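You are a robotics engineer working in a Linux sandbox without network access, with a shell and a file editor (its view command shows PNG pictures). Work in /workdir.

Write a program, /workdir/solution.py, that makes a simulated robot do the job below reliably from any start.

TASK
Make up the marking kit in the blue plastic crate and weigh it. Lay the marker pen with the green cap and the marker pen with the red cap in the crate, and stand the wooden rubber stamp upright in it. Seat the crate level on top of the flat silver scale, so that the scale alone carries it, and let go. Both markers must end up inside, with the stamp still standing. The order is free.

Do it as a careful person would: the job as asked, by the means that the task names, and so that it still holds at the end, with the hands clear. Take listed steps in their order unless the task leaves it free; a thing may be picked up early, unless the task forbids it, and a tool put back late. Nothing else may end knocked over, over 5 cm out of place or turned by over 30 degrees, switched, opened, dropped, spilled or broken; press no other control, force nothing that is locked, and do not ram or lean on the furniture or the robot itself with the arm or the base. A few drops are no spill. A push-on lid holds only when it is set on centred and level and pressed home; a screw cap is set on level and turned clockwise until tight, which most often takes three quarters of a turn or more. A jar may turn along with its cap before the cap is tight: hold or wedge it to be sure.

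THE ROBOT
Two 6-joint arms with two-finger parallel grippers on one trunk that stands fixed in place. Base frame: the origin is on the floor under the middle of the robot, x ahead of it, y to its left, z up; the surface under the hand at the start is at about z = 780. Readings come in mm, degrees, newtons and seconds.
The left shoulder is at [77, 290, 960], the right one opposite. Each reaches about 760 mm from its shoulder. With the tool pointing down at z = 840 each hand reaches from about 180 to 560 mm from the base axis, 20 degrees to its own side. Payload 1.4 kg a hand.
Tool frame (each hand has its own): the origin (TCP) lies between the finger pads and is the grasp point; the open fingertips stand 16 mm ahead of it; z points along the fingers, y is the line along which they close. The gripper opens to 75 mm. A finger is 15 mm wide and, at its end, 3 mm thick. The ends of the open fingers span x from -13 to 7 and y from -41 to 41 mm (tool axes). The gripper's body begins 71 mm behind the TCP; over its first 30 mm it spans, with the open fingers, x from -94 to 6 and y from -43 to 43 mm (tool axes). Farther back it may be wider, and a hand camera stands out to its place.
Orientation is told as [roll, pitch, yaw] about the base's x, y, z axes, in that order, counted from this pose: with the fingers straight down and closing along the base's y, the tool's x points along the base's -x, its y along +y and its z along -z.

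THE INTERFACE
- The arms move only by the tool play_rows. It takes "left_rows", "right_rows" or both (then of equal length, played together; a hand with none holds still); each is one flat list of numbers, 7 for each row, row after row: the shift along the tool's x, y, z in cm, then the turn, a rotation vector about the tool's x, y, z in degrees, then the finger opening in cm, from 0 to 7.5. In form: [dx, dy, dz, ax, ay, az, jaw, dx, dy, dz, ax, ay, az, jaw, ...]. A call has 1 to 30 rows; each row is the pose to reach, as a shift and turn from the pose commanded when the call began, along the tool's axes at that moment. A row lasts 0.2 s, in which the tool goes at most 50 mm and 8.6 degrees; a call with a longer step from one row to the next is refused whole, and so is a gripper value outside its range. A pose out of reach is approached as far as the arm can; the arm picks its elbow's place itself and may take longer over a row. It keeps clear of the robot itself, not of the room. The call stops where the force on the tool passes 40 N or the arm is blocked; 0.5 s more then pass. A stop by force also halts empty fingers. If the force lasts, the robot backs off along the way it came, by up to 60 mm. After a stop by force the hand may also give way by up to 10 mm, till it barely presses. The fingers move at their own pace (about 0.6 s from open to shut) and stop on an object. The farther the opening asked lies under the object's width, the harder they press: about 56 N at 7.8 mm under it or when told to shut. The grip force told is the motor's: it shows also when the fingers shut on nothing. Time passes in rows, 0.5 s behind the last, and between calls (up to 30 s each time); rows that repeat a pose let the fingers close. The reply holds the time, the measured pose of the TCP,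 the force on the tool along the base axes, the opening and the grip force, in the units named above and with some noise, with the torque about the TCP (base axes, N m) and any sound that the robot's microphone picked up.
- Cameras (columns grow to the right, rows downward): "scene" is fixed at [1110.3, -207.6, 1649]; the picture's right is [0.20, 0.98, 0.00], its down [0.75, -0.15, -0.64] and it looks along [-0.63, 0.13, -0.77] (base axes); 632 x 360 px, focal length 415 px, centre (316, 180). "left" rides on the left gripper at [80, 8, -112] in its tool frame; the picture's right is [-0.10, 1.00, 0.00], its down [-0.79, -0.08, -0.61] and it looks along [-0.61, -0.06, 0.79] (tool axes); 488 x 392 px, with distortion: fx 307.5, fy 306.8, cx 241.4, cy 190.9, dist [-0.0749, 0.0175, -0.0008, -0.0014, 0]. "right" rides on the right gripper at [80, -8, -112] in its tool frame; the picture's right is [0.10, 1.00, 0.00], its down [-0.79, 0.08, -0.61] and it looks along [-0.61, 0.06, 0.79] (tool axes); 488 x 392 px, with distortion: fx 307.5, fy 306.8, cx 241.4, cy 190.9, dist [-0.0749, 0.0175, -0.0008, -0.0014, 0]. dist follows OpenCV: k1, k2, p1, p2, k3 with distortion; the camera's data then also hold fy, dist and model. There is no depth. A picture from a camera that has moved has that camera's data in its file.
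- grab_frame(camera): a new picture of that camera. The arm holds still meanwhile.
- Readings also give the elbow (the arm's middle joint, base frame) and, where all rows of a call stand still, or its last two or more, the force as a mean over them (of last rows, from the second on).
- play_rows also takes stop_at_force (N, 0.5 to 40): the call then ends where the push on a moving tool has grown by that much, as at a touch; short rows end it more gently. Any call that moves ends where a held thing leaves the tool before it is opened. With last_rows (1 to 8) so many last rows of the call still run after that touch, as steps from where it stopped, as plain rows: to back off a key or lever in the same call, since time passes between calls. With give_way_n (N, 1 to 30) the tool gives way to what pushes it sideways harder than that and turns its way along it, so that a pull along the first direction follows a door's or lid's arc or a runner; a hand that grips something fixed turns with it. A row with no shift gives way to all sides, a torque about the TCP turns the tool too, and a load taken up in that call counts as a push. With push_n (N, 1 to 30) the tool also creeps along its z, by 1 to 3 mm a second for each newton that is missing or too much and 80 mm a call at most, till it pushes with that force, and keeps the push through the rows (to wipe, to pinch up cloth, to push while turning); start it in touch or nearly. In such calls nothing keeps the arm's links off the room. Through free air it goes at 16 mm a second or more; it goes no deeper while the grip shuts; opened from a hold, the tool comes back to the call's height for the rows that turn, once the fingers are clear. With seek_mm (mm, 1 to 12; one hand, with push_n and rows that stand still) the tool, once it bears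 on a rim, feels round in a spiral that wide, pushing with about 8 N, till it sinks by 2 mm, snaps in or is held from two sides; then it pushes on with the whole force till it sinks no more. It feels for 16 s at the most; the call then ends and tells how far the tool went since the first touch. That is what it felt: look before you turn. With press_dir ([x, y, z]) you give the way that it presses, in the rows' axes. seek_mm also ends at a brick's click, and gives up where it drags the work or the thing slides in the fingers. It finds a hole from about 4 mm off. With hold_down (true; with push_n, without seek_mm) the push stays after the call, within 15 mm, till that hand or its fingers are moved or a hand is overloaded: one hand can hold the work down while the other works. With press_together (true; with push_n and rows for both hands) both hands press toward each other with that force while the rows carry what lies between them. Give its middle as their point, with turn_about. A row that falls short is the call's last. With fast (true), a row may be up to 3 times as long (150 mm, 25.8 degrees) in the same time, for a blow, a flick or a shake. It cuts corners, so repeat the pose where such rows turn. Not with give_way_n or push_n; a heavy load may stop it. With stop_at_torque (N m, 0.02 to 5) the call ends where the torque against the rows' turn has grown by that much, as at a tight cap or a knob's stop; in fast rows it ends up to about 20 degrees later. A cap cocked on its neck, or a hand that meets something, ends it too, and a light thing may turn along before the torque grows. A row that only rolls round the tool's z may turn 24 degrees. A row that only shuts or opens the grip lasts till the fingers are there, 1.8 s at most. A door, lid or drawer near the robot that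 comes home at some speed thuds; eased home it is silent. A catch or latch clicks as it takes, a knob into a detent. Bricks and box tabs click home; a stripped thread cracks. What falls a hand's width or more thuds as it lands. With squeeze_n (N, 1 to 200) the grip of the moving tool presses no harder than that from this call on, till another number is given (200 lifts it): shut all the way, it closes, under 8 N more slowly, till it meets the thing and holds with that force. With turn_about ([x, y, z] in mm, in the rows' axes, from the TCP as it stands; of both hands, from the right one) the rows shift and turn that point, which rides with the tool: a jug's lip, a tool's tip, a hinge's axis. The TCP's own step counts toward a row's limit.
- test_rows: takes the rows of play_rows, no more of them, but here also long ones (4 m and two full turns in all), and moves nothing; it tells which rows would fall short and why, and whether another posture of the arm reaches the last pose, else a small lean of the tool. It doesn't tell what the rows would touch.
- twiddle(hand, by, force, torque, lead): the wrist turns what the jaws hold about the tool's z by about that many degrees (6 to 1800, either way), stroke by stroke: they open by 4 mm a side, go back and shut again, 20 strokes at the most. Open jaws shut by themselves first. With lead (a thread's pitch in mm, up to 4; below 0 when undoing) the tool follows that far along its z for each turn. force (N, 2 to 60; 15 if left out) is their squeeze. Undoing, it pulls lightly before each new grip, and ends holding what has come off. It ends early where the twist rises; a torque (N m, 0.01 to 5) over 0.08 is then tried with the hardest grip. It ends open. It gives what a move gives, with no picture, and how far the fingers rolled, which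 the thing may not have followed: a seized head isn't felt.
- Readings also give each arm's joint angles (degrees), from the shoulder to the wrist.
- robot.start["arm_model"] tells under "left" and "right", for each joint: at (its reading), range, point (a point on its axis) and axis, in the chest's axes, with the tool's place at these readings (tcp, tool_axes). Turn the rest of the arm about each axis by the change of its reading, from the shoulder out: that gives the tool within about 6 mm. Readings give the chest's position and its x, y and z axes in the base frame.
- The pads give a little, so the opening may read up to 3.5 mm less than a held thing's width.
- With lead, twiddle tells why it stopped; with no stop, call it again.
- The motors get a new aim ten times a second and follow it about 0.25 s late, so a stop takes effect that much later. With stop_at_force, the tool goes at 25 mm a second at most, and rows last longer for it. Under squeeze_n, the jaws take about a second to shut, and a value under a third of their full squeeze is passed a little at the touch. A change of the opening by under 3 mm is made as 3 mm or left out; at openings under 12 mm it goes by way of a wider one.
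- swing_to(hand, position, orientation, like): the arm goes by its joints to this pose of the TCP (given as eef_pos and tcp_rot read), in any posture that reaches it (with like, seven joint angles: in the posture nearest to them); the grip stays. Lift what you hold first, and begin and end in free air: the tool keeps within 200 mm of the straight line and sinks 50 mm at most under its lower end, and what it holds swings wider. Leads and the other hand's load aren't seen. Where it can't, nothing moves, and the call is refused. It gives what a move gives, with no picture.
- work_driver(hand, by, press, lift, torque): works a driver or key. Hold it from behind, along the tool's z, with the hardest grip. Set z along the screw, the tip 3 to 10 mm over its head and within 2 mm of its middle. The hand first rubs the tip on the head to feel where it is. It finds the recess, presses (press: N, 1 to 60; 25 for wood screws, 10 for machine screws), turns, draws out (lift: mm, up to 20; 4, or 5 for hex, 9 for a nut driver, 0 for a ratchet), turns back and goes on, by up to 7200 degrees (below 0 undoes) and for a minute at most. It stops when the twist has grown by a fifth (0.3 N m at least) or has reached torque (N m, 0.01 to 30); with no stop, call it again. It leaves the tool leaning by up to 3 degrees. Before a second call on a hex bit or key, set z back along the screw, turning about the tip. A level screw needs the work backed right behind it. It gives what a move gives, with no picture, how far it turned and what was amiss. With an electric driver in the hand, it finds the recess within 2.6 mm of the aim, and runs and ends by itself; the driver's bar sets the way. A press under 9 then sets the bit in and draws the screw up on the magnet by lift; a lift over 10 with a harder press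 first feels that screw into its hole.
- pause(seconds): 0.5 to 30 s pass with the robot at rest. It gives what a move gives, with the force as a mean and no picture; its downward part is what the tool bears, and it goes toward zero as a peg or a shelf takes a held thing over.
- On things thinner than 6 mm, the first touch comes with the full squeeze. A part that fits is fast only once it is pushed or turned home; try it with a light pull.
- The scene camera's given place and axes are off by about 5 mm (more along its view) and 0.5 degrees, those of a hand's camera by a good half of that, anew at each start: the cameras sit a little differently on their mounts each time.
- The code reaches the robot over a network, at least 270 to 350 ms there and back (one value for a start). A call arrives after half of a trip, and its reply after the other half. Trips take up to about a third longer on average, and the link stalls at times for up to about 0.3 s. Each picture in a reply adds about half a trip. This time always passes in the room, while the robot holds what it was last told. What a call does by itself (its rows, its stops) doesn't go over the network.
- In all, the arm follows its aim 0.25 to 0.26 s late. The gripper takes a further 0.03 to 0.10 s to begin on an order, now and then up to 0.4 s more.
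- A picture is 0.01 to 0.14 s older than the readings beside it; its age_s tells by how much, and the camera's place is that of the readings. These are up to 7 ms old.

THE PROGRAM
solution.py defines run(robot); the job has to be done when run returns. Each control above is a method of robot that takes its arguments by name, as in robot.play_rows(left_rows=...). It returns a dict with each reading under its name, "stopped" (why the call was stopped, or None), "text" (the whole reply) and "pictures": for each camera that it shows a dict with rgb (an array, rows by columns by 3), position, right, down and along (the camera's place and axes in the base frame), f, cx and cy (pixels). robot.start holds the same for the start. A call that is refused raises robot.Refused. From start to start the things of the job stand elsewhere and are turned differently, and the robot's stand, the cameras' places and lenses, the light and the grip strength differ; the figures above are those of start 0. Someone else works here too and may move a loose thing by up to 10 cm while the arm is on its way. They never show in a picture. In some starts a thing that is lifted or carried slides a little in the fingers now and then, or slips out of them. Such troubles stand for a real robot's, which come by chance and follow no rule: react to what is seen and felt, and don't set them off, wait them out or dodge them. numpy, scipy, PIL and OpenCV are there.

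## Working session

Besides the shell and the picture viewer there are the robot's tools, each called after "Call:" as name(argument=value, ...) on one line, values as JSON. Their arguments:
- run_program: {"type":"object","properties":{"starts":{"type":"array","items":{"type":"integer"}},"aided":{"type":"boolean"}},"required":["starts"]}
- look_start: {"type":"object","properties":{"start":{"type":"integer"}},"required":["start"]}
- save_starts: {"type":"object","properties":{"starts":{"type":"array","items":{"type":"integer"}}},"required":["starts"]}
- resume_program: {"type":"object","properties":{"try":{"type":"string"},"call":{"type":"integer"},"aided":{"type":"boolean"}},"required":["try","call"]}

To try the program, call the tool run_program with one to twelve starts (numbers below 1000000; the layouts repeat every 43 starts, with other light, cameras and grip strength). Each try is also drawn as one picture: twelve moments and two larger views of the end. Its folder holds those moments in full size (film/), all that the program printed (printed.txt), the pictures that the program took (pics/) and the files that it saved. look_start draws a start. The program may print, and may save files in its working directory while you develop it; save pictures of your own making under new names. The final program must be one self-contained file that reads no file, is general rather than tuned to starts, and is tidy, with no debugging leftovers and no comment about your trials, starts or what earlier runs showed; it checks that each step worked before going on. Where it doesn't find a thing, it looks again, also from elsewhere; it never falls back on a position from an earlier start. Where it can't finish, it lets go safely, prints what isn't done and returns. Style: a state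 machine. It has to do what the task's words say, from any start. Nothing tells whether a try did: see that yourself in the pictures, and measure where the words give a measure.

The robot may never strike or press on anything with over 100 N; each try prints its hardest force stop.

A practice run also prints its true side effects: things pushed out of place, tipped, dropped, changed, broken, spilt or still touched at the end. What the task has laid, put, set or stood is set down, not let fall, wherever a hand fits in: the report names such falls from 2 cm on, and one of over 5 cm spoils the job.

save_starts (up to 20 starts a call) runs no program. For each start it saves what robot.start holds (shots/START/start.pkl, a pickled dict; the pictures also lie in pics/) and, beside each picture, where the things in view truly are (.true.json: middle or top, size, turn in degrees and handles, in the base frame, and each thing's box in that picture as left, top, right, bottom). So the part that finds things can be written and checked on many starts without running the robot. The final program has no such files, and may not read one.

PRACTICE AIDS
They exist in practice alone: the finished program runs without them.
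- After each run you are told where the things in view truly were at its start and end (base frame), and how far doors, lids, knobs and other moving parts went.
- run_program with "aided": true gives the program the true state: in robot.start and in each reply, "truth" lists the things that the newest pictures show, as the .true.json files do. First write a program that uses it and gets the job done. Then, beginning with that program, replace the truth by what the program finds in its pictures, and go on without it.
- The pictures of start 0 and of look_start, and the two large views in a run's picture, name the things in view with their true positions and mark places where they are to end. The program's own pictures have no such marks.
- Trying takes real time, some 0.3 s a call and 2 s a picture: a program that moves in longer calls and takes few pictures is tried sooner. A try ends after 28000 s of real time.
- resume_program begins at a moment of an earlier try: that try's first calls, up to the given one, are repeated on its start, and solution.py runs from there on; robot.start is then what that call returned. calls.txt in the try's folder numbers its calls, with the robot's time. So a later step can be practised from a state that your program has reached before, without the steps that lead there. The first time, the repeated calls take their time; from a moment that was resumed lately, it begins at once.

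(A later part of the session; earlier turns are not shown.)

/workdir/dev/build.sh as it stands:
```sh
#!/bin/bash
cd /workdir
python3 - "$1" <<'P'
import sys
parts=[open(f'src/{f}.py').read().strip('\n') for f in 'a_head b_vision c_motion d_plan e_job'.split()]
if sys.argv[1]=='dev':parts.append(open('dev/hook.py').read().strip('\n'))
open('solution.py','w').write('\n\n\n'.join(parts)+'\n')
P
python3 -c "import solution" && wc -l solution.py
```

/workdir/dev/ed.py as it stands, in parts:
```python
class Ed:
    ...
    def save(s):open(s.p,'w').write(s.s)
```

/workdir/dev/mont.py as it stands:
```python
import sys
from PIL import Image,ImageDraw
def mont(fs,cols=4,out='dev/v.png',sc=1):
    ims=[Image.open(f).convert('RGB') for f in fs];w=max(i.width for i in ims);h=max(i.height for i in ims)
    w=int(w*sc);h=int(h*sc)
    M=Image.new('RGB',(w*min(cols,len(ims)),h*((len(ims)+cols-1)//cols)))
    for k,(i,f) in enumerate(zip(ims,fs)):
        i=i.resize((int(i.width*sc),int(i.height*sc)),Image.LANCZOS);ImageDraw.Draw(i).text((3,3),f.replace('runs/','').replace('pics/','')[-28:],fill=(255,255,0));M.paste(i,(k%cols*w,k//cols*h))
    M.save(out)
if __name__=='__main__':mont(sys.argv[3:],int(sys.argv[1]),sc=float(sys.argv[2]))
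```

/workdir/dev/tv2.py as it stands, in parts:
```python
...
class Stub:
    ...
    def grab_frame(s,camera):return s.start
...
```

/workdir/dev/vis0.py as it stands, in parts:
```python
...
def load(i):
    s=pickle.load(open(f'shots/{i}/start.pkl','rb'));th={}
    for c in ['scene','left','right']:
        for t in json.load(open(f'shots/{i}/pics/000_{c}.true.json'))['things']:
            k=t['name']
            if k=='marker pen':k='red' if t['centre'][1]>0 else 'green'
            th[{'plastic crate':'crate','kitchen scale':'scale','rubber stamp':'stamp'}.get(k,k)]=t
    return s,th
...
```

View /workdir/runs/052_start8001/film.png

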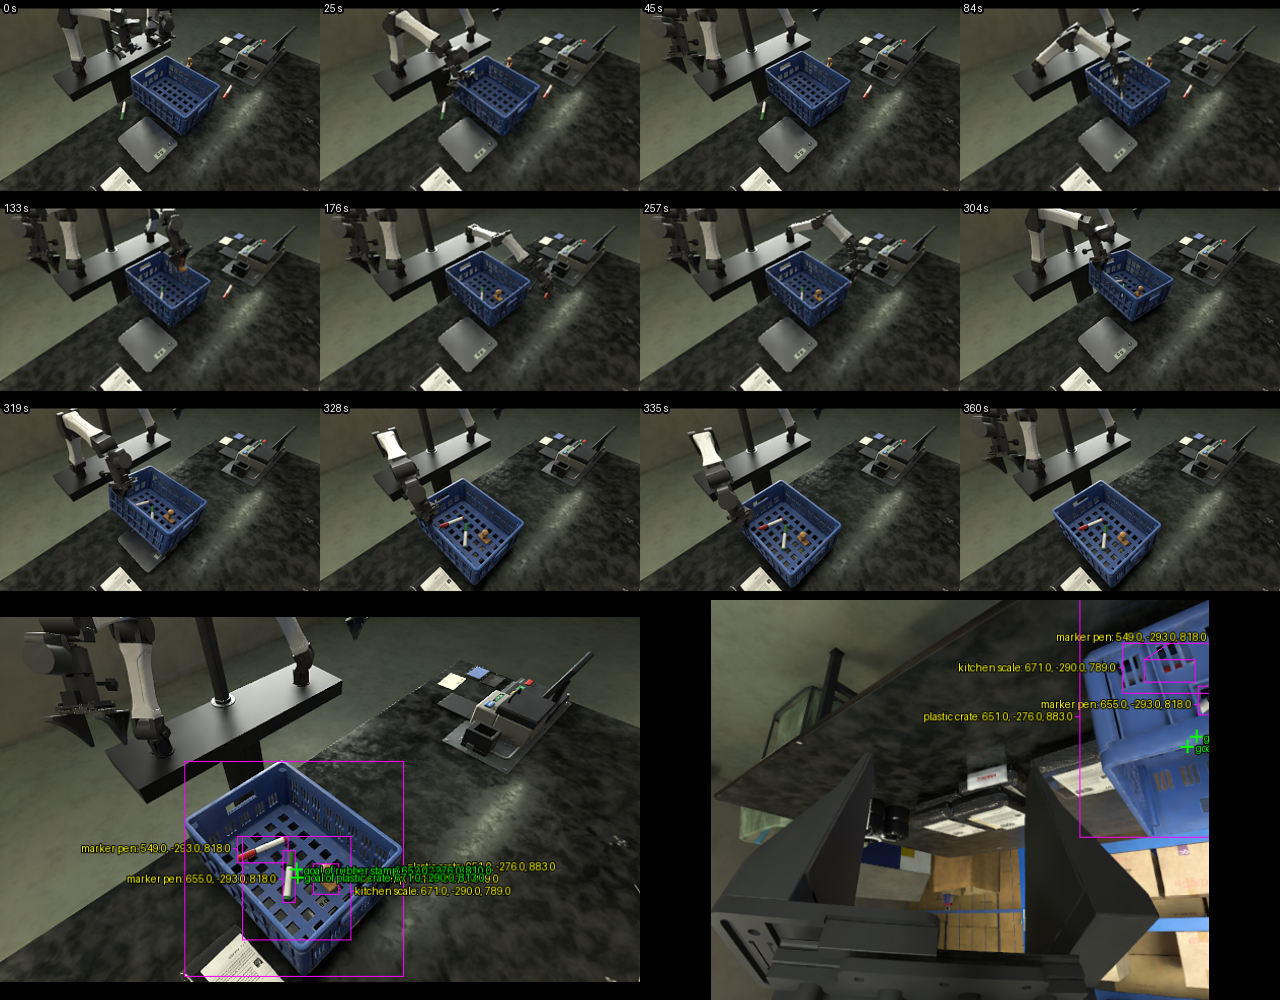

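```bash
cd /workdir; sed -n 1130,1777p solution.py | cut -c1-125 | head -c 29500
```

```text
    return np.min(costs), np.clip(count + 1, 2, 4) * steps[best]


def plan_tow(stand, scale, boxes):
    """The arm, the pose of its shut fingers hooked over the rim in a corner, and the stroke that tows the crate."""
    crate, best = crate_pose(stand), (None, Choice(), None)
    walls = crate_walls(crate)
    beyond, swing, pitch = grid([25, 32, 40, 50], rad(np.arange(-30, 31, 10)), rad(np.arange(-70, -9, 3))).T
    on_rim = np.stack([np.full_like(beyond, 6), 0 * beyond, FINGERTIP - beyond], -1)
    for signs in grid([-1, 1], [-1, 1]):
        corner = at_height(signs * (CRATE_HALF - 20), 0)
        course, stroke = tow_course(stand, corner, scale, boxes)
        axes = tool_axes(stand[2] + np.arctan2(*-signs[::-1]) + swing, 0 * pitch, pitch)
        places = crate.to_base(corner + CRATE_HEIGHT * UP) - (axes @ on_rim[..., None])[..., 0]
        for side in SIDES:
            costs = (course + ((40 - beyond * np.cos(pitch)) / 8) ** 2 + (swing / rad(15)) ** 2
                     + rate(side, places + 20 * UP, axes, wall_retreat(axes), boxes + walls, TABLE, 0.0, room=15)
                     + rate(side, places, axes, stroke, boxes, TABLE, 0.0))
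            i = costs.argmin()
            if costs[i] < best[1].cost:
                best = (side, Choice(costs[i], Pose(places[i], axes[i])), stroke)
    return best


# ---------------------------------------------------------------- the job

ROBOT_PLATE = Box(Pose(np.array([60.0, 0.0, 865.0])), np.array([110.0, 440.0, 30.0]))
PARKED = {side: Pose(*forward(side, rad([40 * sign, -25, 105, 75, 90, 0]))[:2]) for side, sign in SIDES.items()}
LOOKOUT = {side: Pose(*forward(side, rad([-28 * sign, -20, 88, 80, 90, 0]))[:2]) for side, sign in SIDES.items()}
SCALE_SIDE = np.array([620.0, -270.0, TABLE])
SEARCH_AREA = grid(np.arange(290, 800, 70), np.arange(-490, 491, 70), [TABLE + 20])
FIRST_LOOKS = {'green': (-200, -270, 0), 'red': (50, 260, 0), 'stamp': (-150, 260, 0)}
YAWS = rad(np.arange(0, 360, 15))
CRATE_SPOTS = grid(np.arange(-140, 61, 20), np.arange(-100, 101, 20), [CRATE_FLOOR], YAWS)
BEST_SPOTS = {'green': (0, -55), 'red': (-100, -15), 'stamp': (-10, 55)}
EASY, FAIR, FAR = 6.0, 13.0, 635.0
MOST_TRIES, MOST_LOOKS, MOST_RELAYS, MOST_GRIPS, MOST_TOWS, MOST_SETBACKS, MOST_STEPS = 16, 26, 4, 7, 10, 18, 300


def backed(tool, distance):
    return tool @ Pose(-distance * UP)


def kept_above(tool, floor, side, jaw):
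    """A tool pose, raised by as much as its fingertips would reach below a floor."""
    tips = hand_balls(side, jaw)[:4]
    return tool.shifted(max(floor - min(tool.to_base(tips[:, :3])[:, 2] - tips[:, 3]), 0) * UP)


def grips_wall(arm):
    """Whether the fingers are shut on something as thick as a wall of the crate."""
    return arm.jaw == 0 and 5 < arm.width < 18


@dataclass
class Sighting:
    pose: Pose = None
    score: float = 0.0
    inside: bool = False


@dataclass
class Move:
    thing: Thing
    side: str
    grasp: Choice
    into_crate: bool
    cost: float


def best_sighting(sightings, expected):
    """The sighting that fits best, with some favour for one near the pose that is expected, if any is."""
    def merit(seen):
        return seen.score - 0.2 * ramp(np.linalg.norm(seen.pose.p - (expected or seen.pose).p), 60, 200)

    return max((seen for seen in sightings if seen.score > 0.25), key=merit, default=Sighting())


class Job:
    """The state machine: each state is a method that returns the next state."""

    def __init__(self, robot):
        self.robot = robot
        self.arms = {side: Arm(robot, side) for side in SIDES}
        self.things = [Pen('green'), Pen('red'), Stamp('stamp')]
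        self.stand = self.scale = self.goal = None
        self.parcels = []
        self.near_edge, self.left_edge = np.inf, -np.inf
        self.arm = self.thing = self.move = self.hold = self.landing = None
        self.to_scale = self.checked = False
        self.setbacks = self.crate_grips = self.tows = 0

    def run(self):
        state = self.begin
        for _ in range(MOST_STEPS):
            try:
                state = state()
            except (Setback, self.robot.Refused) as trouble:
                print(f'Setback in {state.__name__}: {trouble}')
                self.setbacks += 1
                state = self.recover if self.setbacks < MOST_SETBACKS else self.finish
            if state is None:
                return
        self.finish()

    # ---- what is known

    @property
    def crate(self):
        return crate_pose(self.stand, self.scale)

    @property
    def seated(self):
        return (self.stand is not None and self.scale is not None and abs(self.stand[3]) < rad(3)
                and support_margin(self.scale, self.stand[:2]) > 45
                and crate_gap(self.stand[None], self.parcels)[0] > 4)

    @property
    def waiting(self):
        return [thing for thing in self.things if (thing.fell or not thing.packed) and thing.tries < MOST_TRIES]

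    def over_crate(self, place, margin=-CRATE_WALL):
        return bool((np.abs(self.crate.to_local(place)[:2]) < CRATE_HALF + margin).all())

    def floor_at(self, place, inside):
        if inside:
            return self.crate.to_base([*self.crate.to_local(place)[:2], CRATE_FLOOR])[2]
        return TABLE + SCALE_HEIGHT * (self.scale is not None and support_margin(self.scale, place[:2]) > 0)

    def floor_under(self, thing):
        return self.floor_at(thing.pose.p, thing.in_crate is not None)

    def fixtures(self):
        """The robot's plate, the scale, the parcels, and the part of the bench that is not known to be clear."""
        boxes = [ROBOT_PLATE] + self.parcels
        if self.scale is not None:
            boxes.append(Box.standing(self.scale, SCALE_HALF, SCALE_HEIGHT))
        if np.isfinite(self.left_edge):
            boxes += [Box.standing(Pose.flat(760, self.left_edge + beyond + 200, TABLE), [250, 200], height)
                      for beyond, height in ((75, 105), (200, 230))]
        return boxes

    def obstacles(self, without=None, with_crate=True):
        walls = crate_walls(self.crate) if with_crate and self.stand is not None else []
        return self.fixtures() + walls + [t.box() for t in self.things if t.pose is not None and t is not without]

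    def side_for(self, place):
        return 'left' if place[1] > np.clip(self.stand[1], -60, 60) else 'right'

    # ---- looking

    def overview(self):
        """A picture of the scene camera, with what the arms cover marked as unseen."""
        view = View(self.robot.grab_frame(camera='scene')['pictures']['scene'])
        for side, arm in self.arms.items():
            view.hide(*body_balls(side, arm.joints, arm.width, arm.load))
        return view

    def find_crate(self, view, held_lean=None):
        """Bring the crate's stand up to date. Returns how far it lies from the one known before."""
        stand = fit_crate(view, self.scale, held_lean or 0.0, self.stand)
        if stand is not None and held_lean is None and (lean := resting_lean(stand, self.scale)):
            stand = fit_crate(view, self.scale, lean, stand)
        if stand is None:
            raise Setback('the crate is not in sight')
        change = np.inf if self.stand is None else np.linalg.norm((stand - self.stand)[:3] * [1, 1, 200])
        self.stand = stand
        for thing in self.things:
            if thing.in_crate is not None:
                thing.pose = self.crate @ thing.in_crate
        return change

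    def seek_crate(self, view):
        """Find the crate in a picture or, failing that, from both hands held high, which have to agree."""
        try:
            self.find_crate(view)
        except Setback:
            changes = []
            for side in SIDES:
                self.take_turn(side).reach(LOOKOUT[side], self.obstacles())
                changes.append(self.find_crate(self.arm.look()))
            if changes[-1] > 60:
                raise

    def crate_moved(self):
        """Whether the scene camera shows the crate elsewhere than it was; an arm may hide it."""
        try:
            return self.find_crate(self.overview()) > 15
        except Setback:
            return False

    def find_scale(self, view):
        """Bring the scale and the parcel beside it up to date; if the crate should cover it, it has to show clearly."""
        crate = Box.standing(self.crate, CRATE_HALF, CRATE_HEIGHT)
        covered = self.scale is not None and crate.distance(self.scale.p + 30 * UP) < 70
        middle, reach = (SCALE_SIDE, 270) if self.scale is None else (self.scale.p - [0, 150 * covered, 0], 160)
        scale, score = fit_plate(view, SCALE_HALF, TABLE + SCALE_HEIGHT, middle, reach, crate)
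        if score > (0.48 if covered else 0.36):
            self.scale = scale
            beside = scale.p + [100, -250, 0]
            label, score = fit_plate(view, LABEL_HALF, TABLE + PARCEL_HEIGHT, beside, 150, crate, bright=True)
            if score > 0.3:
                self.parcels = [Box.standing(label, PARCEL_HALF, PARCEL_HEIGHT)]
            elif not self.parcels:
                self.parcels = [Box.standing(Pose.flat(*scale.p[:2] + [100, -210], TABLE), PARCEL_HALF, PARCEL_HEIGHT)]

    def spot(self, thing, view):
        """A thing as a picture shows it, on whatever carries it there."""
        eye, rim = view.pose.p, self.crate.p[2] + CRATE_HEIGHT
        sightings = []
        for pixel in thing.blobs(view):
            place = view.on_plane(pixel, TABLE + 30)[0]
            entry = eye + np.clip((eye[2] - rim) / (eye[2] - place[2]), 0, 1) * (place - eye)
            inside = self.over_crate(place) or self.over_crate(entry)
            if len(sightings) < 4 and (not inside or self.over_crate(place, 50)):
                unscreened = view.screened(crate_walls(self.crate), place)
                sightings.append(Sighting(*thing.fit(unscreened, pixel, self.floor_at(place, inside)), inside))
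        return best_sighting(sightings, thing.pose if thing.sure else None)

    def record(self, thing, seen):
        thing.pose, thing.score = seen.pose or thing.pose, seen.score
        thing.in_crate = self.crate.inverse() @ seen.pose if thing.sure and seen.inside else None
        if thing.sure and not seen.inside:
            if not thing.fell:
                self.near_edge = min(self.near_edge, seen.pose.p[0])
            if seen.pose.p[0] > 470:
                self.left_edge = max(self.left_edge, thing.balls(seen.pose)[:, 1].max() + (0 if thing.fell else 9))

    def confirm(self, thing, seen):
        """Record a thing that has been set down; that it has fallen over needs a second look."""
        self.record(thing, seen)
        if not thing.upright:
            thing.score = 0

    def look_at(self, point):
        """A hand camera's picture of a point, or None if no hand can take one."""
        side = self.side_for(point)
        choice = plan_look(side, point, self.obstacles(), crate_walls(self.crate))
        if not np.isfinite(choice.cost):
            return None
        arm = self.take_turn(side)
        arm.reach(choice.tool, self.obstacles())
        return arm.look()

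    # ---- moving

    def park(self, arm):
        if np.linalg.norm(arm.pose.p - PARKED[arm.side].p) > 60:
            arm.reach(PARKED[arm.side], self.obstacles())
            arm.settle_at(PARKED[arm.side])

    def take_turn(self, side):
        """Clear the other arm away and give the work to this one."""
        self.park(self.arms[OTHER[side]])
        self.arm = self.arms[side]
        return self.arm

    def room_for(self, side, thing, into_crate):
        """Where a thing may go: across the crate, or on the bench near the arm and in line with it."""
        if into_crate:
            spots = np.column_stack([self.crate.to_base(CRATE_SPOTS[:, :3]), CRATE_SPOTS[:, 3] + self.stand[2]])
            off = np.linalg.norm(CRATE_SPOTS[:, :2] - BEST_SPOTS[thing.name], axis=-1)
            return Room(spots, (off / 90) ** 2 + np.cos(CRATE_SPOTS[:, 3]) ** 2 / 2, thing.landings)
        across = self.stand[1] + SIDES[side] * np.arange(240, 421, 30)
        spots = grid(max(self.near_edge + 50, 400) + np.arange(0, 121, 30), across, [TABLE], YAWS)
        x, y = (spots[:, :2] - shoulder(side)[:2]).T
        costs = ((np.hypot(x, y) - 380) / 110) ** 2 + np.sin(spots[:, 3] - np.arctan2(y, x)) ** 2
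        return Room(spots, costs, thing.landings + thing.rests)

    def best_move(self, thing):
        """The easiest way to move a thing: straight into the crate, or first to a handier place."""
        def transfer(side, what, into_crate):
            grasp, landing = plan_transfer(side, what, self.room_for(side, thing, into_crate), self.obstacles(thing))
            return Move(thing, side, grasp, into_crate, grasp.cost), landing

        near, moves = self.side_for(thing.pose.p), []
        for side in (near, OTHER[near]):
            moves.append(transfer(side, thing, True)[0])
            if moves[-1].cost < EASY:
                return moves[-1]
        if thing.relays < MOST_RELAYS:
            relay, landing = transfer(near, thing, False)
            if np.isfinite(relay.cost):
                moved = copy.copy(thing)
                moved.pose = landing.thing
                relay.cost = 2 + 0.8 * relay.cost + min(transfer(near, moved, True)[0].cost, 20)
                moves.append(relay)
        return min(moves, key=lambda move: move.cost)

    def close_in(self, arm, thing, tool):
        """Near a tool pose by stages, keeping it true to the thing as the hand's camera sees it.

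        A poorer look does not overrule a better one on how the thing rests. Returns the corrected pose, or None if
        the thing is not where it was planned for.
        """
        planned, score, floor = thing.pose, 0.0, self.floor_under(thing)
        for distance in (thing.hover - 38, 17):
            seen = self.spot(thing, arm.look())
            if seen.pose is None:
                thing.score = 0
                return None
            if seen.score < score and (seen.pose @ planned.inverse()).R[2, 2] < 0.95:
                seen.pose = planned
            change = seen.pose @ planned.inverse()
            now = Pose(seen.pose.p, turn('z', wrap(change.yaw, np.pi if thing.upright else 2 * np.pi)) @ planned.R)
            elsewhere = (change.R[2, 2] < 0.95 or np.linalg.norm(now.p - thing.pose.p) > 45
                         or now.angle_to(thing.pose) > rad(20))
            if seen.score > score - 0.12:
                tool, planned, score = now @ planned.inverse() @ tool, now, seen.score
            if elsewhere or inverse(arm.side, tool.p, tool.R)[1] < -rad(2):
                self.record(thing, seen)
                return None
            goal = kept_above(tool, floor, arm.side, thing.loose)
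            arm.nudge(backed(goal, distance), 12)
        thing.pose = planned
        return goal

    def take_hold(self, arm, tool, grasp, loose):
        """Go down to a tool pose and grip without pressing; a slanted hand goes the last bit with narrowed fingers."""
        last_bit = abs(tool.R[2, 1]) * (arm.jaw - loose) / 2
        arm.nudge(tool.shifted((last_bit - (1 if grasp.on_floor else 5)) * UP), 6)
        if grasp.on_floor:
            arm.feel_down()
        if last_bit > 2:
            arm.ease()
            arm.set_jaw(loose, squeeze_n=grasp.squeeze)
            arm.shift(-(last_bit + 6) * UP, 5)
        arm.ease()
        arm.set_jaw(0.0, squeeze_n=grasp.squeeze)

    def plan_push(self, thing):
        """The way to rake a thing to a handier place, as (side, tool pose, push), or None."""
        near = self.side_for(thing.pose.p)
        for side in (near, OTHER[near]):
            choice, push = plan_rake(side, near, thing, self.floor_under(thing), self.obstacles(thing), self.near_edge)
            if push is not None:
                return side, choice.tool, push
        return None

    # ---- states: getting to know the bench

    def begin(self):
        self.seek_crate(self.overview())
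        if not astray(self.stand):
            self.near_edge, self.left_edge = self.stand[0] - 170, self.stand[1] + 230
        return self.survey

    def survey(self):
        for arm in self.arms.values():
            self.park(arm)
        view = self.overview()
        self.seek_crate(view)
        self.find_scale(view)
        for thing in self.things:
            if thing.in_crate is None:
                seen = self.spot(thing, view)
                moved = (thing.sure and seen.score > thing.sure_score
                         and np.linalg.norm(thing.middle(seen.pose) - thing.middle(thing.pose)) > 35)
                if moved or seen.score > thing.score:
                    self.record(thing, seen)
        return self.choose

    def search(self):
        """Look for the thing with the hand cameras: where it seemed to be, then outward over what is still unseen.

        A doubtful sighting gets a look of its own, and each search looks at other points.
        """
        thing, walls, looked = self.thing, crate_walls(self.crate), []
        unseen = SEARCH_AREA + np.random.default_rng(thing.tries).uniform(-20, 20, SEARCH_AREA.shape) * (1 - UP)
        unseen = unseen[gaps(unseen, 0, walls) > 25]
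        first = point = self.crate.to_base(FIRST_LOOKS[thing.name]) if thing.pose is None else thing.pose.p
        while len(unseen) and len(looked) < MOST_LOOKS:
            view = self.look_at(point)
            seen = self.spot(thing, view) if view else Sighting()
            if seen.score > thing.sure_score:
                self.record(thing, seen)
                return self.choose
            looked.append(point)
            if seen.pose is not None and np.linalg.norm(looked - seen.pose.p, axis=1).min() > 50:
                point = seen.pose.p
            else:
                covered = np.linalg.norm(unseen - point, axis=1) < 50
                unseen = unseen[~(covered | view.shows(unseen, walls) if view else covered)]
                point = min(unseen, key=lambda place: np.linalg.norm([place - first, place - point]), default=None)
        thing.tries += 6
        raise Setback(f'{thing.title} is not to be found')

    def search_scale(self):
        for point in self.crate.to_base([(0, -320, 0), (-100, -380, 0), (80, -380, 0)]):
            view = self.look_at(point)
            if view:
                self.find_scale(view)
            if self.scale is not None:
                return self.choose
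        raise Setback('the scale is not to be found')

    def choose(self):
        """Decide what comes next: a search, a thing to move, or the crate."""
        if self.scale is None:
            return self.search_scale
        if astray(self.stand) and self.tows < MOST_TOWS and not self.to_scale:
            return self.tow_crate
        waiting = self.waiting
        for self.thing in waiting:
            if not self.thing.sure:
                return self.search
        if not waiting:
            if self.seated or self.crate_grips >= MOST_GRIPS:
                return self.finish if self.checked else self.check_kit
            self.to_scale, self.goal = True, seat_for_crate(self.scale, self.parcels, self.stand[2])
            return self.grip_crate
        loads = [(self.side_for(thing.pose.p), thing) for thing in waiting]
        if overreach(self.stand, loads) > 35 and self.crate_grips < 3 and not self.to_scale:
            self.goal = stand_within_reach(self.stand, loads, self.fixtures(), self.near_edge)
            if overreach(self.goal, loads) < overreach(self.stand, loads) - 20:
                return self.grip_crate
        return self.choose_thing

    def choose_thing(self):
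        """Take the first thing that is fairly easy to move, or else the easiest; rake one that is hard to get."""
        self.checked = False
        moves = []
        for thing in self.waiting:
            moves.append(self.best_move(thing))
            if moves[-1].cost < FAIR:
                break
        move = self.move = min(moves, key=lambda move: move.cost)
        thing = self.thing = move.thing
        if not np.isfinite(move.cost):
            return self.rake
        far = np.linalg.norm((thing.pose.p - shoulder(move.side))[:2]) > FAR
        slanted = abs(move.grasp.tool.R[2, 1]) > 0.2
        hard = len(thing.missed_from) >= 4 or (far and slanted and thing.tries < MOST_TRIES / 2)
        return self.rake if hard and self.plan_push(thing) else self.pick

    # ---- states: the markers and the stamp

    def rake(self):
        """Push a thing to a handier place with the shut fingers."""
        thing, plan = self.thing, self.plan_push(self.thing)
        thing.tries, thing.missed_from = thing.tries + (1 if plan else 6), []
        if plan is None:
            thing.score = 0
            raise Setback(f'{thing.title} is out of reach')
        side, tool, push = plan
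        arm = self.take_turn(side)
        arm.set_jaw(0.0, squeeze_n=20)
        arm.reach(tool.shifted(45 * UP), self.obstacles())
        arm.nudge(tool, 8)
        if thing.in_crate is None:
            arm.feel_down()
            arm.shift(-9 * UP)
        thing.pose, thing.score = thing.pose.shifted(0.7 * push), 0
        arm.move(arm.aim.shifted(push), 6)
        arm.shift(55 * UP - 10 * unit(push), 20)
        thing.in_crate = None
        return self.survey

    def pick(self):
        thing, grasp = self.thing, self.move.grasp
        thing.tries += 1
        arm = self.take_turn(self.move.side)
        arm.set_jaw(thing.jaw)
        arm.reach(backed(grasp.tool, thing.hover), self.obstacles())
        tool = self.close_in(arm, thing, grasp.tool)
        if tool is None:
            thing.missed_from.append(grasp.tool)
            return self.choose
        self.take_hold(arm, tool, grasp, thing.loose)
        if not thing.fits(arm.width):
            thing.missed_from += [grasp.tool] * 2
            raise Setback(f'the fingers did not get {thing.title} ({arm.width:.0f} mm)')
        self.hold = grasp.hold
        arm.load = thing.balls(self.hold)
        thing.pose = thing.in_crate = None
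        thing.score, thing.missed_from = 0, []
        arm.shift(10 * UP - 45 * arm.pose.R[:, 2])
        return self.carry

    def carry(self):
        """Bring the held thing over its place, with a last look at the crate before the hand goes in."""
        arm, thing, into_crate = self.arm, self.thing, self.move.into_crate
        room = self.room_for(arm.side, thing, into_crate)
        self.landing = plan_set_down(arm.side, thing, self.hold, room, self.obstacles())
        if not np.isfinite(self.landing.cost):
            raise Setback(f'there is no room to set down {thing.title}')
        way = arm.way_to(self.landing.tool.shifted(40 * UP), self.obstacles())
        outside = [i for i, pose in enumerate(way) if into_crate and pose.p[2] > TABLE + CRATE_HEIGHT + 60]
        if outside:
            arm.follow(way[:outside[-1] + 1])
            way = way[outside[-1] + 1:]
            if self.crate_moved():
                return self.carry
        arm.follow(way)
        if not thing.fits(arm.width):
            raise Setback(f'{thing.title} has slipped')
        return self.set_down

    def set_down(self):
        arm, thing, tool = self.arm, self.thing, self.landing.tool
        arm.nudge(tool.shifted(14 * UP), 10)
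        arm.nudge(tool.shifted(-5 * UP), 4)
        arm.load, thing.pose, thing.fell = NO_LOAD, self.landing.thing, False
        thing.relays += not self.move.into_crate
        arm.ease()
        arm.set_jaw(thing.jaw - 8)
        arm.shift(thing.retreat(tool.R))
        self.confirm(thing, self.spot(thing, arm.look()))
        return self.survey

    # ---- states: the crate

    def tow_crate(self):
        """Hook the shut fingers over the rim in a corner of the crate, and draw it one stroke nearer."""
        self.tows += 1
        side, hook, stroke = plan_tow(self.stand, self.scale, self.obstacles(with_crate=False))
        if side is None:
            self.tows = MOST_TOWS
            raise Setback('no corner of the crate is within reach')
        arm = self.take_turn(side)
        arm.set_jaw(0.0, squeeze_n=20)
        arm.reach(hook.tool.shifted(wall_retreat(hook.tool.R)), self.obstacles())
        arm.nudge(hook.tool.shifted(15 * UP), 10)
        arm.nudge(hook.tool, 5)
        arm.feel_down()
        arm.move(arm.aim.shifted(stroke - 8 * UP), 6)
        arm.shift(wall_retreat(arm.pose.R) * [0.2, 0.2, 1])
        return self.survey

    def grip_crate(self):
        """Pinch the crate's right wall."""
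        self.crate_grips += 1
        self.checked = False
        grips = {side: plan_crate_grip(side, self.stand, self.goal, self.scale, self.fixtures()) for side in SIDES}
        side = 'right' if grips['right'].cost < grips['left'].cost + 20 else 'left'
        if not np.isfinite(grips[side].cost):
            raise Setback('the crate is out of reach')
        arm, tool = self.take_turn(side), self.crate @ grips[side].tool
        arm.set_jaw(WIDE_OPEN)
        arm.reach(tool.shifted(wall_retreat(tool.R) + 10 * self.crate.R[:, 1]), self.obstacles())
        if self.crate_moved():
            return self.survey
        for share in (0.7, 0.25, 0):
            arm.nudge(tool.shifted(share * wall_retreat(tool.R)), 8)
        arm.set_jaw(0.0, squeeze_n=200)
        if not grips_wall(arm):
            raise Setback(f'the fingers did not get the wall of the crate ({arm.width:.0f} mm)')
        self.crate_moved()
        self.hold = self.crate.inverse() @ arm.pose
        return self.raise_crate if self.to_scale else self.draw_crate

    def haul(self, stand, step):
        """Change the hand's aim by what the held crate lacks of a stand, and see where that has brought it."""
        arm, (_, _, yaw, lean) = self.arm, self.stand
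        grip = crate_pose([*stand[:2], yaw, stand[3]], self.scale).to_base(self.hold.p)
        lack = grip - [*self.crate.to_base(self.hold.p)[:2], arm.pose.p[2]]
        twist = np.clip(0.7 * (stand[2] - yaw), -rad(4), rad(4)) * (arm.aim.angle_to(arm.pose) < rad(10))
        spin = turn('z', yaw + twist) @ turn('x', lean - stand[3]) @ turn('z', -yaw)
        arm.move(Pose(arm.aim.p + lack, spin @ arm.aim.R), step)
        if not grips_wall(arm):
            raise Setback('the crate has slipped')
        self.stand[3] = stand[3]
        self.find_crate(self.overview(), stand[3])
        return grip[2] - arm.pose.p[2]

    def raise_crate(self):
        """Tip the crate up till its right side is well above the scale."""
        for _ in range(4):
            if self.haul(drawn_stand(self.stand, self.goal, 0), 5) < 5:
                return self.draw_crate
        raise Setback('the crate does not come up')

    def draw_crate(self):
        for _ in range(9):
            way = np.linalg.norm((self.goal - self.stand)[:2])
            if way < 13:
                break
            stand = drawn_stand(self.stand, self.goal, min(0.8 + way / 400, 75 / way))
            stand[2:] = self.goal[2], stand[3] * self.to_scale
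            self.haul(stand, 8)
        return self.lower_crate

    def lower_crate(self):
        """Let the crate down, a little short of its seat: the soft arm pushes on as it is relieved."""
        arm, short = self.arm, self.goal + [-4, 9, 0, 0]
        for lean in rad([6, 3, 0, 0]) if self.to_scale else []:
            lack = self.haul(np.append((self.stand + 0.7 * (short - self.stand))[:3], lean), 3)
            if (lack > -4 and not lean) or arm.pose.p[2] > arm.aim.p[2] + 4:
                break
        arm.ease()
        arm.set_jaw(WIDE_OPEN)
        arm.shift(wall_retreat(arm.pose.R))
        return self.survey

    # ---- states: the end

    def check_kit(self):
        """See that each thing is still in the seated crate as it should be."""
        views = []
        for thing in [thing for thing in reversed(self.things) if thing.packed]:
            seen = best_sighting([self.spot(thing, view) for view in views], thing.pose)
            if seen.score < thing.sure_score + 0.1:
                views.append(self.look_at(thing.pose.p) or self.overview())
                seen = self.spot(thing, views[-1])
            self.confirm(thing, seen)
        self.checked = True
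        return self.survey

    def recover(self):
        """Let go of whatever is held, get the hands clear, and look again."""
        if self.stand is None:
            return self.begin
        if self.arm is not None:
            self.let_go(self.arm)
        return self.survey

    def let_go(self, arm):
        """Lower a held thing, or the tipped crate, till it rests; open the fingers and draw back."""
        if len(arm.load):
            thing, floor = self.thing, self.floor_at(arm.pose.p, self.over_crate(arm.pose.p))
            thing.pose, thing.fell = Pose.flat(*arm.pose.p[:2], floor), not thing.fits(arm.width)
            if not thing.fell:
                lowest = min(arm.pose.to_base(arm.load[:, :3])[:, 2] - arm.load[:, 3])
                arm.play(arm.aim.line_to(arm.pose.shifted((floor - lowest) * UP), 5), stop_at_force=20)
        elif grips_wall(arm) and self.stand[3] > 0:
            tool = self.crate.inverse() @ arm.pose
            self.stand[3] = resting_lean(self.stand, self.scale)
            arm.play(arm.aim.line_to(self.crate @ tool, 5))
        arm.load = NO_LOAD
        arm.set_jaw(max(arm.jaw, 60.0))
        if arm.pose.p[2] < TABLE + CRATE_HEIGHT + 25:
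            arm.play(arm.aim.line_to(arm.pose.shi
```

```bash
cd /workdir; tail -32 runs/052_start8001/calls.txt | cut -c1-170; grep -il "click\|sound\|beep" runs/*/calls.txt | head; cat dev/hook.py | head -60; grep -n "def seat_for_crate" -A22 solution.py
```

```text
132 306.4 s grab_frame
133 307.9 s play_rows
134 308.3 s grab_frame
135 311.4 s play_rows
136 311.8 s grab_frame
137 314.9 s play_rows
138 315.2 s grab_frame
139 318.4 s play_rows
140 318.8 s grab_frame
141 321.9 s play_rows
142 322.2 s grab_frame
143 324.8 s play_rows
144 325.1 s grab_frame
145 327.3 s play_rows
146 327.6 s grab_frame
147 329.8 s play_rows
148 330.1 s grab_frame
149 332.3 s play_rows
150 332.6 s grab_frame
151 334.4 s play_rows
152 334.7 s grab_frame
153 336.4 s play_rows
154 338.1 s play_rows
155 340.4 s play_rows
156 345.1 s play_rows
157 346.1 s swing_to
158 346.5 s grab_frame
159 352.4 s play_rows
160 352.7 s grab_frame
161 358.0 s play_rows
162 359.1 s swing_to
163 359.5 s grab_frame

# ======== dev hook
import time as _time
_T={};_DQ=False
_L=open('log.txt','w')
def _log(*a):
    print(*a,file=_L,flush=True)
def _f(v,n=0):return '['+' '.join('%.*f'%(n,x) for x in np.ravel(v))+']'
def _truth(r):
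    for t in r.get('truth') or []:
        k={'plastic crate':'crate','kitchen scale':'scale','rubber stamp':'stamp'}.get(t['name'],t['name'])
        if k=='marker pen':
            c=np.array(t['centre']);known=[n for n in('red','green') if n in _T]
            pens=[u for u in r['truth'] if u['name']=='marker pen']
            if len(known)<2:k='red' if c[1]>0 else 'green'
            elif len(pens)==2:
                o=np.array([u for u in pens if u is not t][0]['centre']);P=_T.get('_p') or {n:np.array(_T[n]['centre']) for n in known}
                d=lambda a,b:np.sqrt(np.linalg.norm(a-b))
                k='red' if d(c,P['red'])+d(o,P['green'])<d(c,P['green'])+d(o,P['red']) else 'green'
            else:
                k=min(known,key=lambda n:np.linalg.norm(c-_T[n]['centre']))
                if _T.get('_held') in known and np.linalg.norm(c-_T[k]['centre'])>15:k=_T['_held']
        _T[k]=t
    if 'red' in _T and 'green' in _T:_T['_p']={n:np.array(_T[n]['centre']) for n in('red','green')}
class _Robot:
    def __init__(s,r):s.r=r;s.start=r.start;s.Refused=r.Refused;s.n=0;s.last=r.start;s.pics=0;s.t=0;_truth(r.start)
    def __getattr__(s,k):
        def f(**kw):
            r=getattr(s.r,k)(**kw);s.n+=1;s.last=r;s.t=r.get('clock',s.t);_truth(r)
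            if k=='grab_frame':s.pics+=1;_log('   #%d pic %s'%(s.n,kw['camera']))
            if r.get('stopped'):_log('   #%d STOPPED'%s.n,r['stopped'])
            for x in r:
                if ' hand' in x:_log('   #%d SHORT'%s.n,x,r[x])
            if 'sound' in r.get('text','') or 'thud' in r.get('text',''):_log('   #%d'%s.n,[l for l in r['text'].split('\n') if 'sound' in l or 'thud' in l])
            return r
        return f
def _wrap_state(name):
    g=getattr(Job,name)
    def f(self):
        _log('%s #%d t=%.0f'%(name,self.robot.n,self.robot.t),self.thing.name if self.thing and name in('pick','search','rake') else '')
        if name=='pick':
            _T['_held']=self.thing.name
            _log('   plan cost %.1f tilt %.0f into=%s tool'%(self.move.cost,np.degrees(np.arccos(min(1,-self.move.grasp.tool.R[2,2]))),self.move.into_crate),_f(self.move.grasp.tool.p),self.move.side[0]+' sq%d roll %d'%(self.move.grasp.squeeze,np.degrees(np.arcsin(self.move.grasp.tool.R[2,1]))))
        if name=='set_down':_log('   plan cost %.1f tilt %.0f'%(self.landing.cost,np.degrees(np.arccos(min(1,-self.landing.tool.R[2,2])))),'at',_f(self.crate.to_local(self.landing.thing.p)))
        if name=='grip_crate':_log('   goal',_f(self.goal*[1,1,57.3,57.3]))
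        try:return g(self)
        except Exception as e:_log('   !!',repr(e));raise
    f.__name__=name;setattr(Job,name,f)
for _n in 'begin survey search search_scale choose choose_thing rake pick carry set_down tow_crate grip_crate raise_crate draw_crate lower_crate check_kit recover finish'.split():_wrap_state(_n)
_spot=Job.spot
def _spot2(self,thing,view):
    s=_spot(self,thing,view);pose,score=s.pose,s.score;t=_T.get(thing.name);o='   spot %s %.2f'%(thing.name,score)
    if pose is not None:
        c=pose.to_base(UP*39*(thing.name=='stamp'))
        o+=' '+_f(pose.p)+' yaw %.0f up %.1f%s'%(np.degrees(pose.yaw),pose.R[2,2],' IN'*s.inside)
        if t:o+=' err '+_f(c[:2]-t['centre'][:2])+' %.0f'%np.degrees(wrap(pose.yaw-rad(t['yaw']),np.pi))
    if t:o+=' | true %s tilt %s'%(_f(t['centre']),t.get('tilt'))
    _log(o);return s
Job.spot=_spot2
_fc=Job.find_crate
1046:def seat_for_crate(scale, parcels, yaw_now):
1047-    """The stand on the scale that is nearest to its middle and leaves room to the parcels."""
1048-    dx, dy, yaw = grid(np.arange(-45, 1, 5), np.arange(0, 61, 5), rad([-6, -3, 0, 3, 6])).T
1049-    stands = np.stack([scale.p[0] + dx, scale.p[1] + dy, yaw, 0 * yaw], -1)
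1050-    far = ramp(scale.p[0], 550, 750)
1051-    costs = (((dx + 25 * far) / 25) ** 2 + ((dy - 10) / 30) ** 2 + (yaw / rad(4)) ** 2
1052-             + ((yaw - yaw_now) / rad(12)) ** 2 + excess(24 - crate_gap(stands, parcels), 7)
1053-             + excess(60 - support_margin(scale, stands[:, :2]), 8))
1054-    return stands[costs.argmin()]
1055-
1056-
1057-def drawn_stand(stand, seat, share):
1058-    """The crate's stand, with its right side raised, at a share of the way to its seat."""
1059-    between = stand + share * (seat - stand)
1060-    between[3] = np.interp(np.linalg.norm(seat[:2] - between[:2]), [0, 70], [SEAT_LEAN, DRAW_LEAN])
1061-    return between
1062-
1063-
1064-def overreach(stands, loads):
1065-    """How far crate stands lie beyond the easy reach of the arms for their loads, which are (side, thing)."""
1066-    return np.max([np.linalg.norm(stands[..., :2] - shoulder(side)[:2], axis=-1) - thing.reach
1067-                   for side, thing in loads], axis=0)
1068-
```

```bash
cd /workdir; grep -l "tare" shots/*/pics/*scene*.true.json | wc -l; f=$(grep -l "tare" shots/*/pics/*scene*.true.json | head -1); echo $f; python3 - "$f" <<'E'
import json,sys
d=json.load(open(sys.argv[1]))
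for t in (d if isinstance(d,list) else d.get('things',d)):
    s=json.dumps(t)
    if 'scale' in s or 'crate' in s: print(s[:400])
E
ls runs/052_start8001/pics | grep png | tail -12; grep -ih "sound\|heard\|click" runs/*/log.txt | sort | uniq -c | sort -rn | head -5 | cut -c1-200
```

```text
50
shots/0/pics/000_scene.true.json
{"name": "route crate", "top": [616.0, -50.0, 792.0], "size": [362.0, 262.0], "yaw": 0.0}
{"name": "plastic crate", "centre": [616.0, -50.0, 865.0], "size": [400.0, 300.0, 170.0], "yaw": 0.0, "tilt": 0, "foot_top_z": [780.0, 950.0], "handles": [[421.0, -50.0, 935.0], [811.0, -50.0, 935.0]], "box": [262, 130, 445, 337]}
{"name": "kitchen scale", "centre": [610.0, -350.0, 789.0], "size": [210.0, 240.0, 18.0], "yaw": -92.0, "tilt": 0, "foot_top_z": [780.0, 798.0], "box": [163, 215, 262, 319]}
{"name": "kitchen scale tare button", "centre": [517.0, -414.0, 799.0], "handles": [[517.0, -414.0, 801.0]], "moves": "slides", "axis": [0.0, 0.0, -1.0], "now": -0.0, "shut_open": [0.0, 2.0], "box": [180, 230, 188, 236]}
162_scene.png
164_scene.png
166_scene.png
168_scene.png
170_scene.png
172_scene.png
174_scene.png
176_scene.png
178_scene.png
184_scene.png
186_right.png
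189_scene.png
      4    #20 ['heard: thud']
      4    #17 ['heard: thud']
      1    #92 ['heard: thud, thud']
      1    #81 ['heard: thud']
      1    #75 ['heard: thud']
```

```bash
cd /workdir; for s in 8001 8002 8004 8010 8006 8003; do ls runs/052_start$s/pics/*_right.png runs/052_start$s/pics/*_left.png | sort -t/ -k4 | tail -1; done > /tmp/f; cat /tmp/f; python3 dev/mont.py 3 1.0 $(cat /tmp/f)
```

```text
runs/052_start8001/pics/186_right.png
runs/052_start8002/pics/186_right.png
runs/052_start8004/pics/149_right.png
runs/052_start8010/pics/168_right.png
runs/052_start8006/pics/137_right.png
runs/052_start8003/pics/160_right.png
```

View /workdir/dev/v.png

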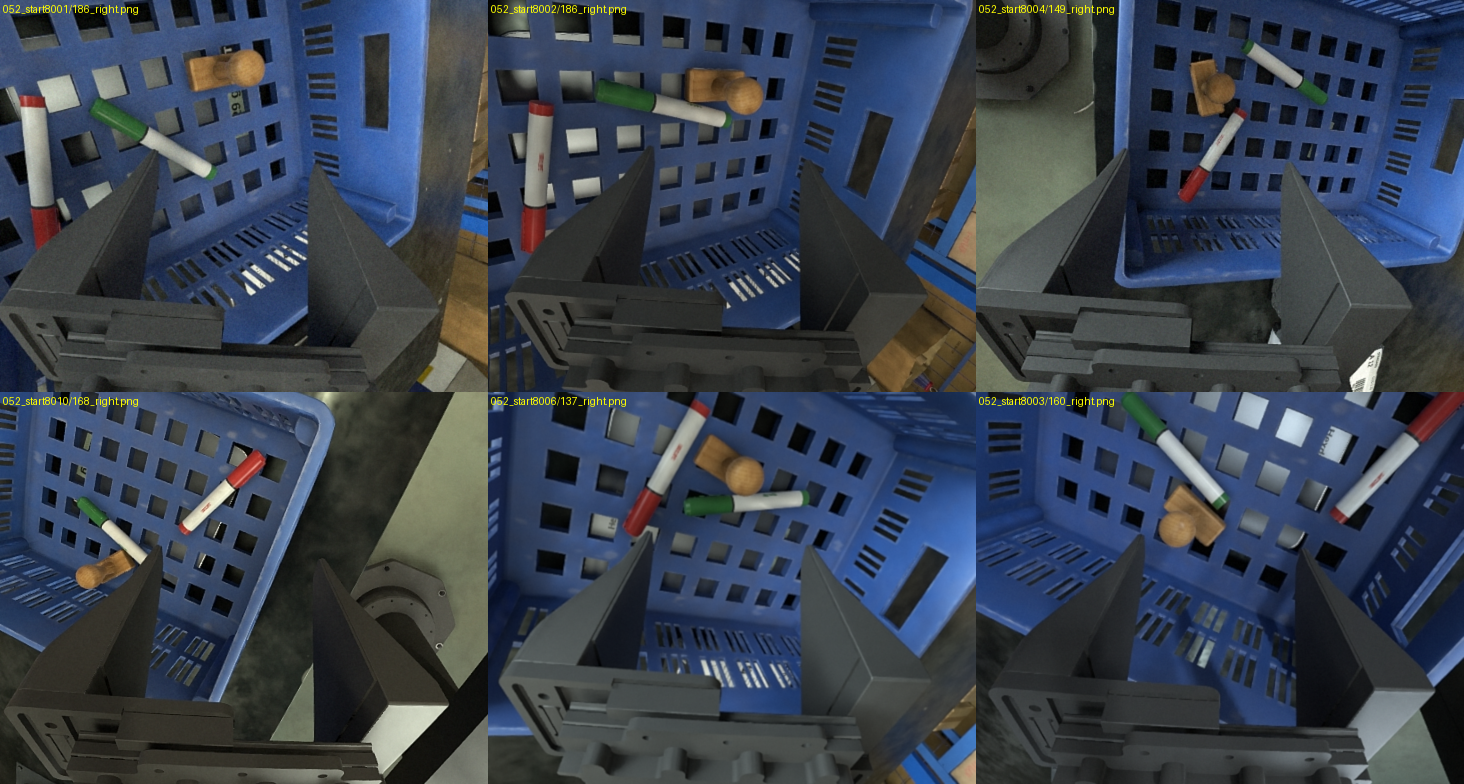

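```bash
cd /workdir; cat > solution.py <<'E'
def run(robot):
    s = robot.start
    print([l for l in s.get('text', '').split('\n') if 'heard' in l], s.get('right_eef_pos'), s.get('right_ft_force'))
    r = robot.grab_frame(camera='scene')
    for t in r.get('truth') or []:
        if 'crate' in t['name'] or 'scale' in t['name']:
            print({k: v for k, v in t.items() if k in ('name', 'centre', 'tilt', 'foot_top_z', 'now', 'handles')})
E
```

```text
(no output)
```

Call:
resume_program(try="052_start8001", call=149, aided=true)

```text
start 8001: the program ran to its end; ended at 333 s after 1 calls; force stops 0; side effects: route crate is still touched; picture: runs/053_start8001/film.png
truly, at the start (base frame, mm): marker pen middle [423.0, -257.0, 789.0], turned -44.0 degrees; route crate top [576.0, 2.0, 792.0], turned 0.0 degrees; marker pen middle [772.0, 311.0, 789.0], turned -79.0 degrees; rubber stamp middle [426.0, 348.0, 819.0], turned 111.0 degrees; plastic crate middle [576.0, 2.0, 865.0], turned 0.0 degrees; kitchen scale middle [671.0, -290.0, 789.0], turned 89.0 degrees
truly, at the end (base frame, mm): marker pen middle [655.0, -293.0, 820.0], turned 134.0 degrees; route crate top [652.0, -276.0, 812.0], turned 0.0 degrees; marker pen middle [550.0, -293.0, 823.0], turned -107.0 degrees; rubber stamp middle [731.0, -241.0, 850.0], turned 178.0 degrees; plastic crate middle [653.0, -276.0, 885.0], turned 0.0 degrees; kitchen scale middle [671.0, -290.0, 789.0], turned 89.0 degrees; wrapped parcel middle [768.0, -530.0, 812.0], turned -89.0 degrees; wrapped parcel middle [788.0, -753.0, 859.0], turned -84.0 degrees; wrapped parcel middle [787.0, -738.0, 806.0], turned -95.0 degrees
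truly, parts that move: kitchen scale tare button slides from 0 (shut) to 2 (open) mm: -0 at the start, -0 to 2 on the way, 2 at the end; print key slides from 0 (shut) to 3 (open) mm: -0 at the start, -0 to -0 on the way, -0 at the end; printer lid turns from 0 (shut) to 105 (open) degrees: -0 at the start, -0 to -0 on the way, -0 at the end
[] [566.1, -418.9, 948.5] [3.3, 1.2, -3.1]
{'name': 'route crate'}
{'name': 'plastic crate', 'centre': [653.0, -276.0, 885.0], 'tilt': 1, 'foot_top_z': [797.0, 974.0], 'handles': [[459.0, -276.0, 959.0], [849.0, -276.0, 952.0]]}
{'name': 'kitchen scale', 'centre': [671.0, -290.0, 789.0], 'tilt': 0, 'foot_top_z': [780.0, 798.0]}
```

Call:
resume_program(try="052_start8001", call=151, aided=true)

```text
start 8001: the program ran to its end; ended at 335 s after 1 calls; force stops 0; side effects: route crate is still touched; picture: runs/054_start8001/film.png
truly, at the start (base frame, mm): marker pen middle [423.0, -257.0, 789.0], turned -44.0 degrees; route crate top [576.0, 2.0, 792.0], turned 0.0 degrees; marker pen middle [772.0, 311.0, 789.0], turned -79.0 degrees; rubber stamp middle [426.0, 348.0, 819.0], turned 111.0 degrees; plastic crate middle [576.0, 2.0, 865.0], turned 0.0 degrees; kitchen scale middle [671.0, -290.0, 789.0], turned 89.0 degrees
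truly, at the end (base frame, mm): marker pen middle [655.0, -292.0, 819.0], turned 134.0 degrees; route crate top [652.0, -276.0, 811.0], turned 0.0 degrees; marker pen middle [549.0, -292.0, 820.0], turned -107.0 degrees; rubber stamp middle [731.0, -241.0, 850.0], turned 178.0 degrees; plastic crate middle [652.0, -276.0, 884.0], turned 0.0 degrees; kitchen scale middle [671.0, -290.0, 789.0], turned 89.0 degrees; wrapped parcel middle [768.0, -530.0, 812.0], turned -89.0 degrees; wrapped parcel middle [788.0, -753.0, 859.0], turned -84.0 degrees; wrapped parcel middle [787.0, -738.0, 806.0], turned -95.0 degrees
[] [563.7, -417.8, 946.0] [6.2, -1.4, -1.2]
{'name': 'route crate'}
{'name': 'plastic crate', 'centre': [652.0, -276.0, 884.0], 'tilt': 0, 'foot_top_z': [798.0, 971.0], 'handles': [[458.0, -275.0, 956.0], [848.0, -277.0, 953.0]]}
{'name': 'kitchen scale', 'centre': [671.0, -290.0, 789.0], 'tilt': 0, 'foot_top_z': [780.0, 798.0]}
```

Call:
resume_program(try="052_start8002", call=163, aided=true)

```text
start 8002: the program ran to its end; ended at 329 s after 1 calls; force stops 0; side effects: none; picture: runs/055_start8002/film.png
truly, at the start (base frame, mm): marker pen middle [351.0, -249.0, 789.0], turned -100.0 degrees; route crate top [608.0, 0.0, 792.0], turned 0.0 degrees; marker pen middle [635.0, 300.0, 789.0], turned -25.0 degrees; rubber stamp middle [417.0, 218.0, 819.0], turned -175.0 degrees; plastic crate middle [608.0, 0.0, 865.0], turned 0.0 degrees; kitchen scale middle [608.0, -270.0, 789.0], turned 90.0 degrees; kitchen scale tare button middle [698.0, -202.0, 799.0], slid to -0.0 (shut 0.0, open 2.0)
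truly, at the end (base frame, mm): marker pen middle [621.0, -224.0, 818.0], turned 164.0 degrees; route crate top [606.0, -253.0, 810.0], turned -2.0 degrees; marker pen middle [498.0, -281.0, 819.0], turned -103.0 degrees; rubber stamp middle [668.0, -206.0, 849.0], turned 179.0 degrees; plastic crate middle [606.0, -253.0, 883.0], turned -2.0 degrees; kitchen scale middle [608.0, -270.0, 789.0], turned 90.0 degrees
truly, parts that move: kitchen scale tare button slides from 0 (shut) to 2 (open) mm: -0 at the start, -0 to 2 on the way, 2 at the end; print key slides from 0 (shut) to 3 (open) mm: -0 at the start, -0 to -0 on the way, -0 at the end; printer lid turns from 0 (shut) to 105 (open) degrees: -0 at the start, -0 to -0 on the way, -0 at the end
[] [214.9, -429.5, 1064.3] [0.1, 0.9, -1.0]
{'name': 'route crate'}
{'name': 'plastic crate', 'centre': [606.0, -253.0, 883.0], 'tilt': 0, 'foot_top_z': [798.0, 969.0], 'handles': [[411.0, -246.0, 953.0], [801.0, -261.0, 954.0]]}
{'name': 'kitchen scale', 'centre': [608.0, -270.0, 789.0], 'tilt': 0, 'foot_top_z': [780.0, 798.0]}
```

```bash
cd /workdir; dev/build.sh; cmp solution.py runs/052_start8000/solution.py && echo same-as-tried; grep -c "dev hook" solution.py; grep -n "open(\|truth\|imwrite\|pickle" solution.py | head; sed -n 1755,1777p solution.py
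python3 - <<'E'
import glob
from PIL import Image, ImageDraw
out=Image.new('RGB',(4*380,3*330))
for i,d in enumerate(sorted(glob.glob('runs/052_start*'))):
    f=sorted(glob.glob(d+'/pics/*_scene.png'))[-1]
    im=Image.open(f).convert('RGB').crop((120,120,400,360)).resize((380,326),Image.LANCZOS)
    ImageDraw.Draw(im).text((4,4),d[-4:],fill='yellow')
    out.paste(im,((i%4)*380,(i//4)*330))
out.save('dev/v.png')
E
```

```text
1777 solution.py
same-as-tried
0
            tool = self.crate.inverse() @ arm.pose
            self.stand[3] = resting_lean(self.stand, self.scale)
            arm.play(arm.aim.line_to(self.crate @ tool, 5))
        arm.load = NO_LOAD
        arm.set_jaw(max(arm.jaw, 60.0))
        if arm.pose.p[2] < TABLE + CRATE_HEIGHT + 25:
            arm.play(arm.aim.line_to(arm.pose.shifted(wall_retreat(arm.pose.R)), 10))

    def finish(self):
        for arm in self.arms.values():
            try:
                if arm is self.arm and arm.jaw == 0:
                    self.let_go(arm)
                self.park(arm)
            except (Setback, self.robot.Refused) as trouble:
                print(f'The {arm.side} arm stays where it is: {trouble}')
        lacking = [f'{thing.title} is not in the crate as it should be' for thing in self.things if not thing.packed]
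        lacking += [] if self.seated else ['the crate is not seated on the scale']
        print('Not done: ' + '; '.join(lacking) if lacking else 'Done: the packed crate is seated on the scale.')


def run(robot):
    Job(robot).run()
```

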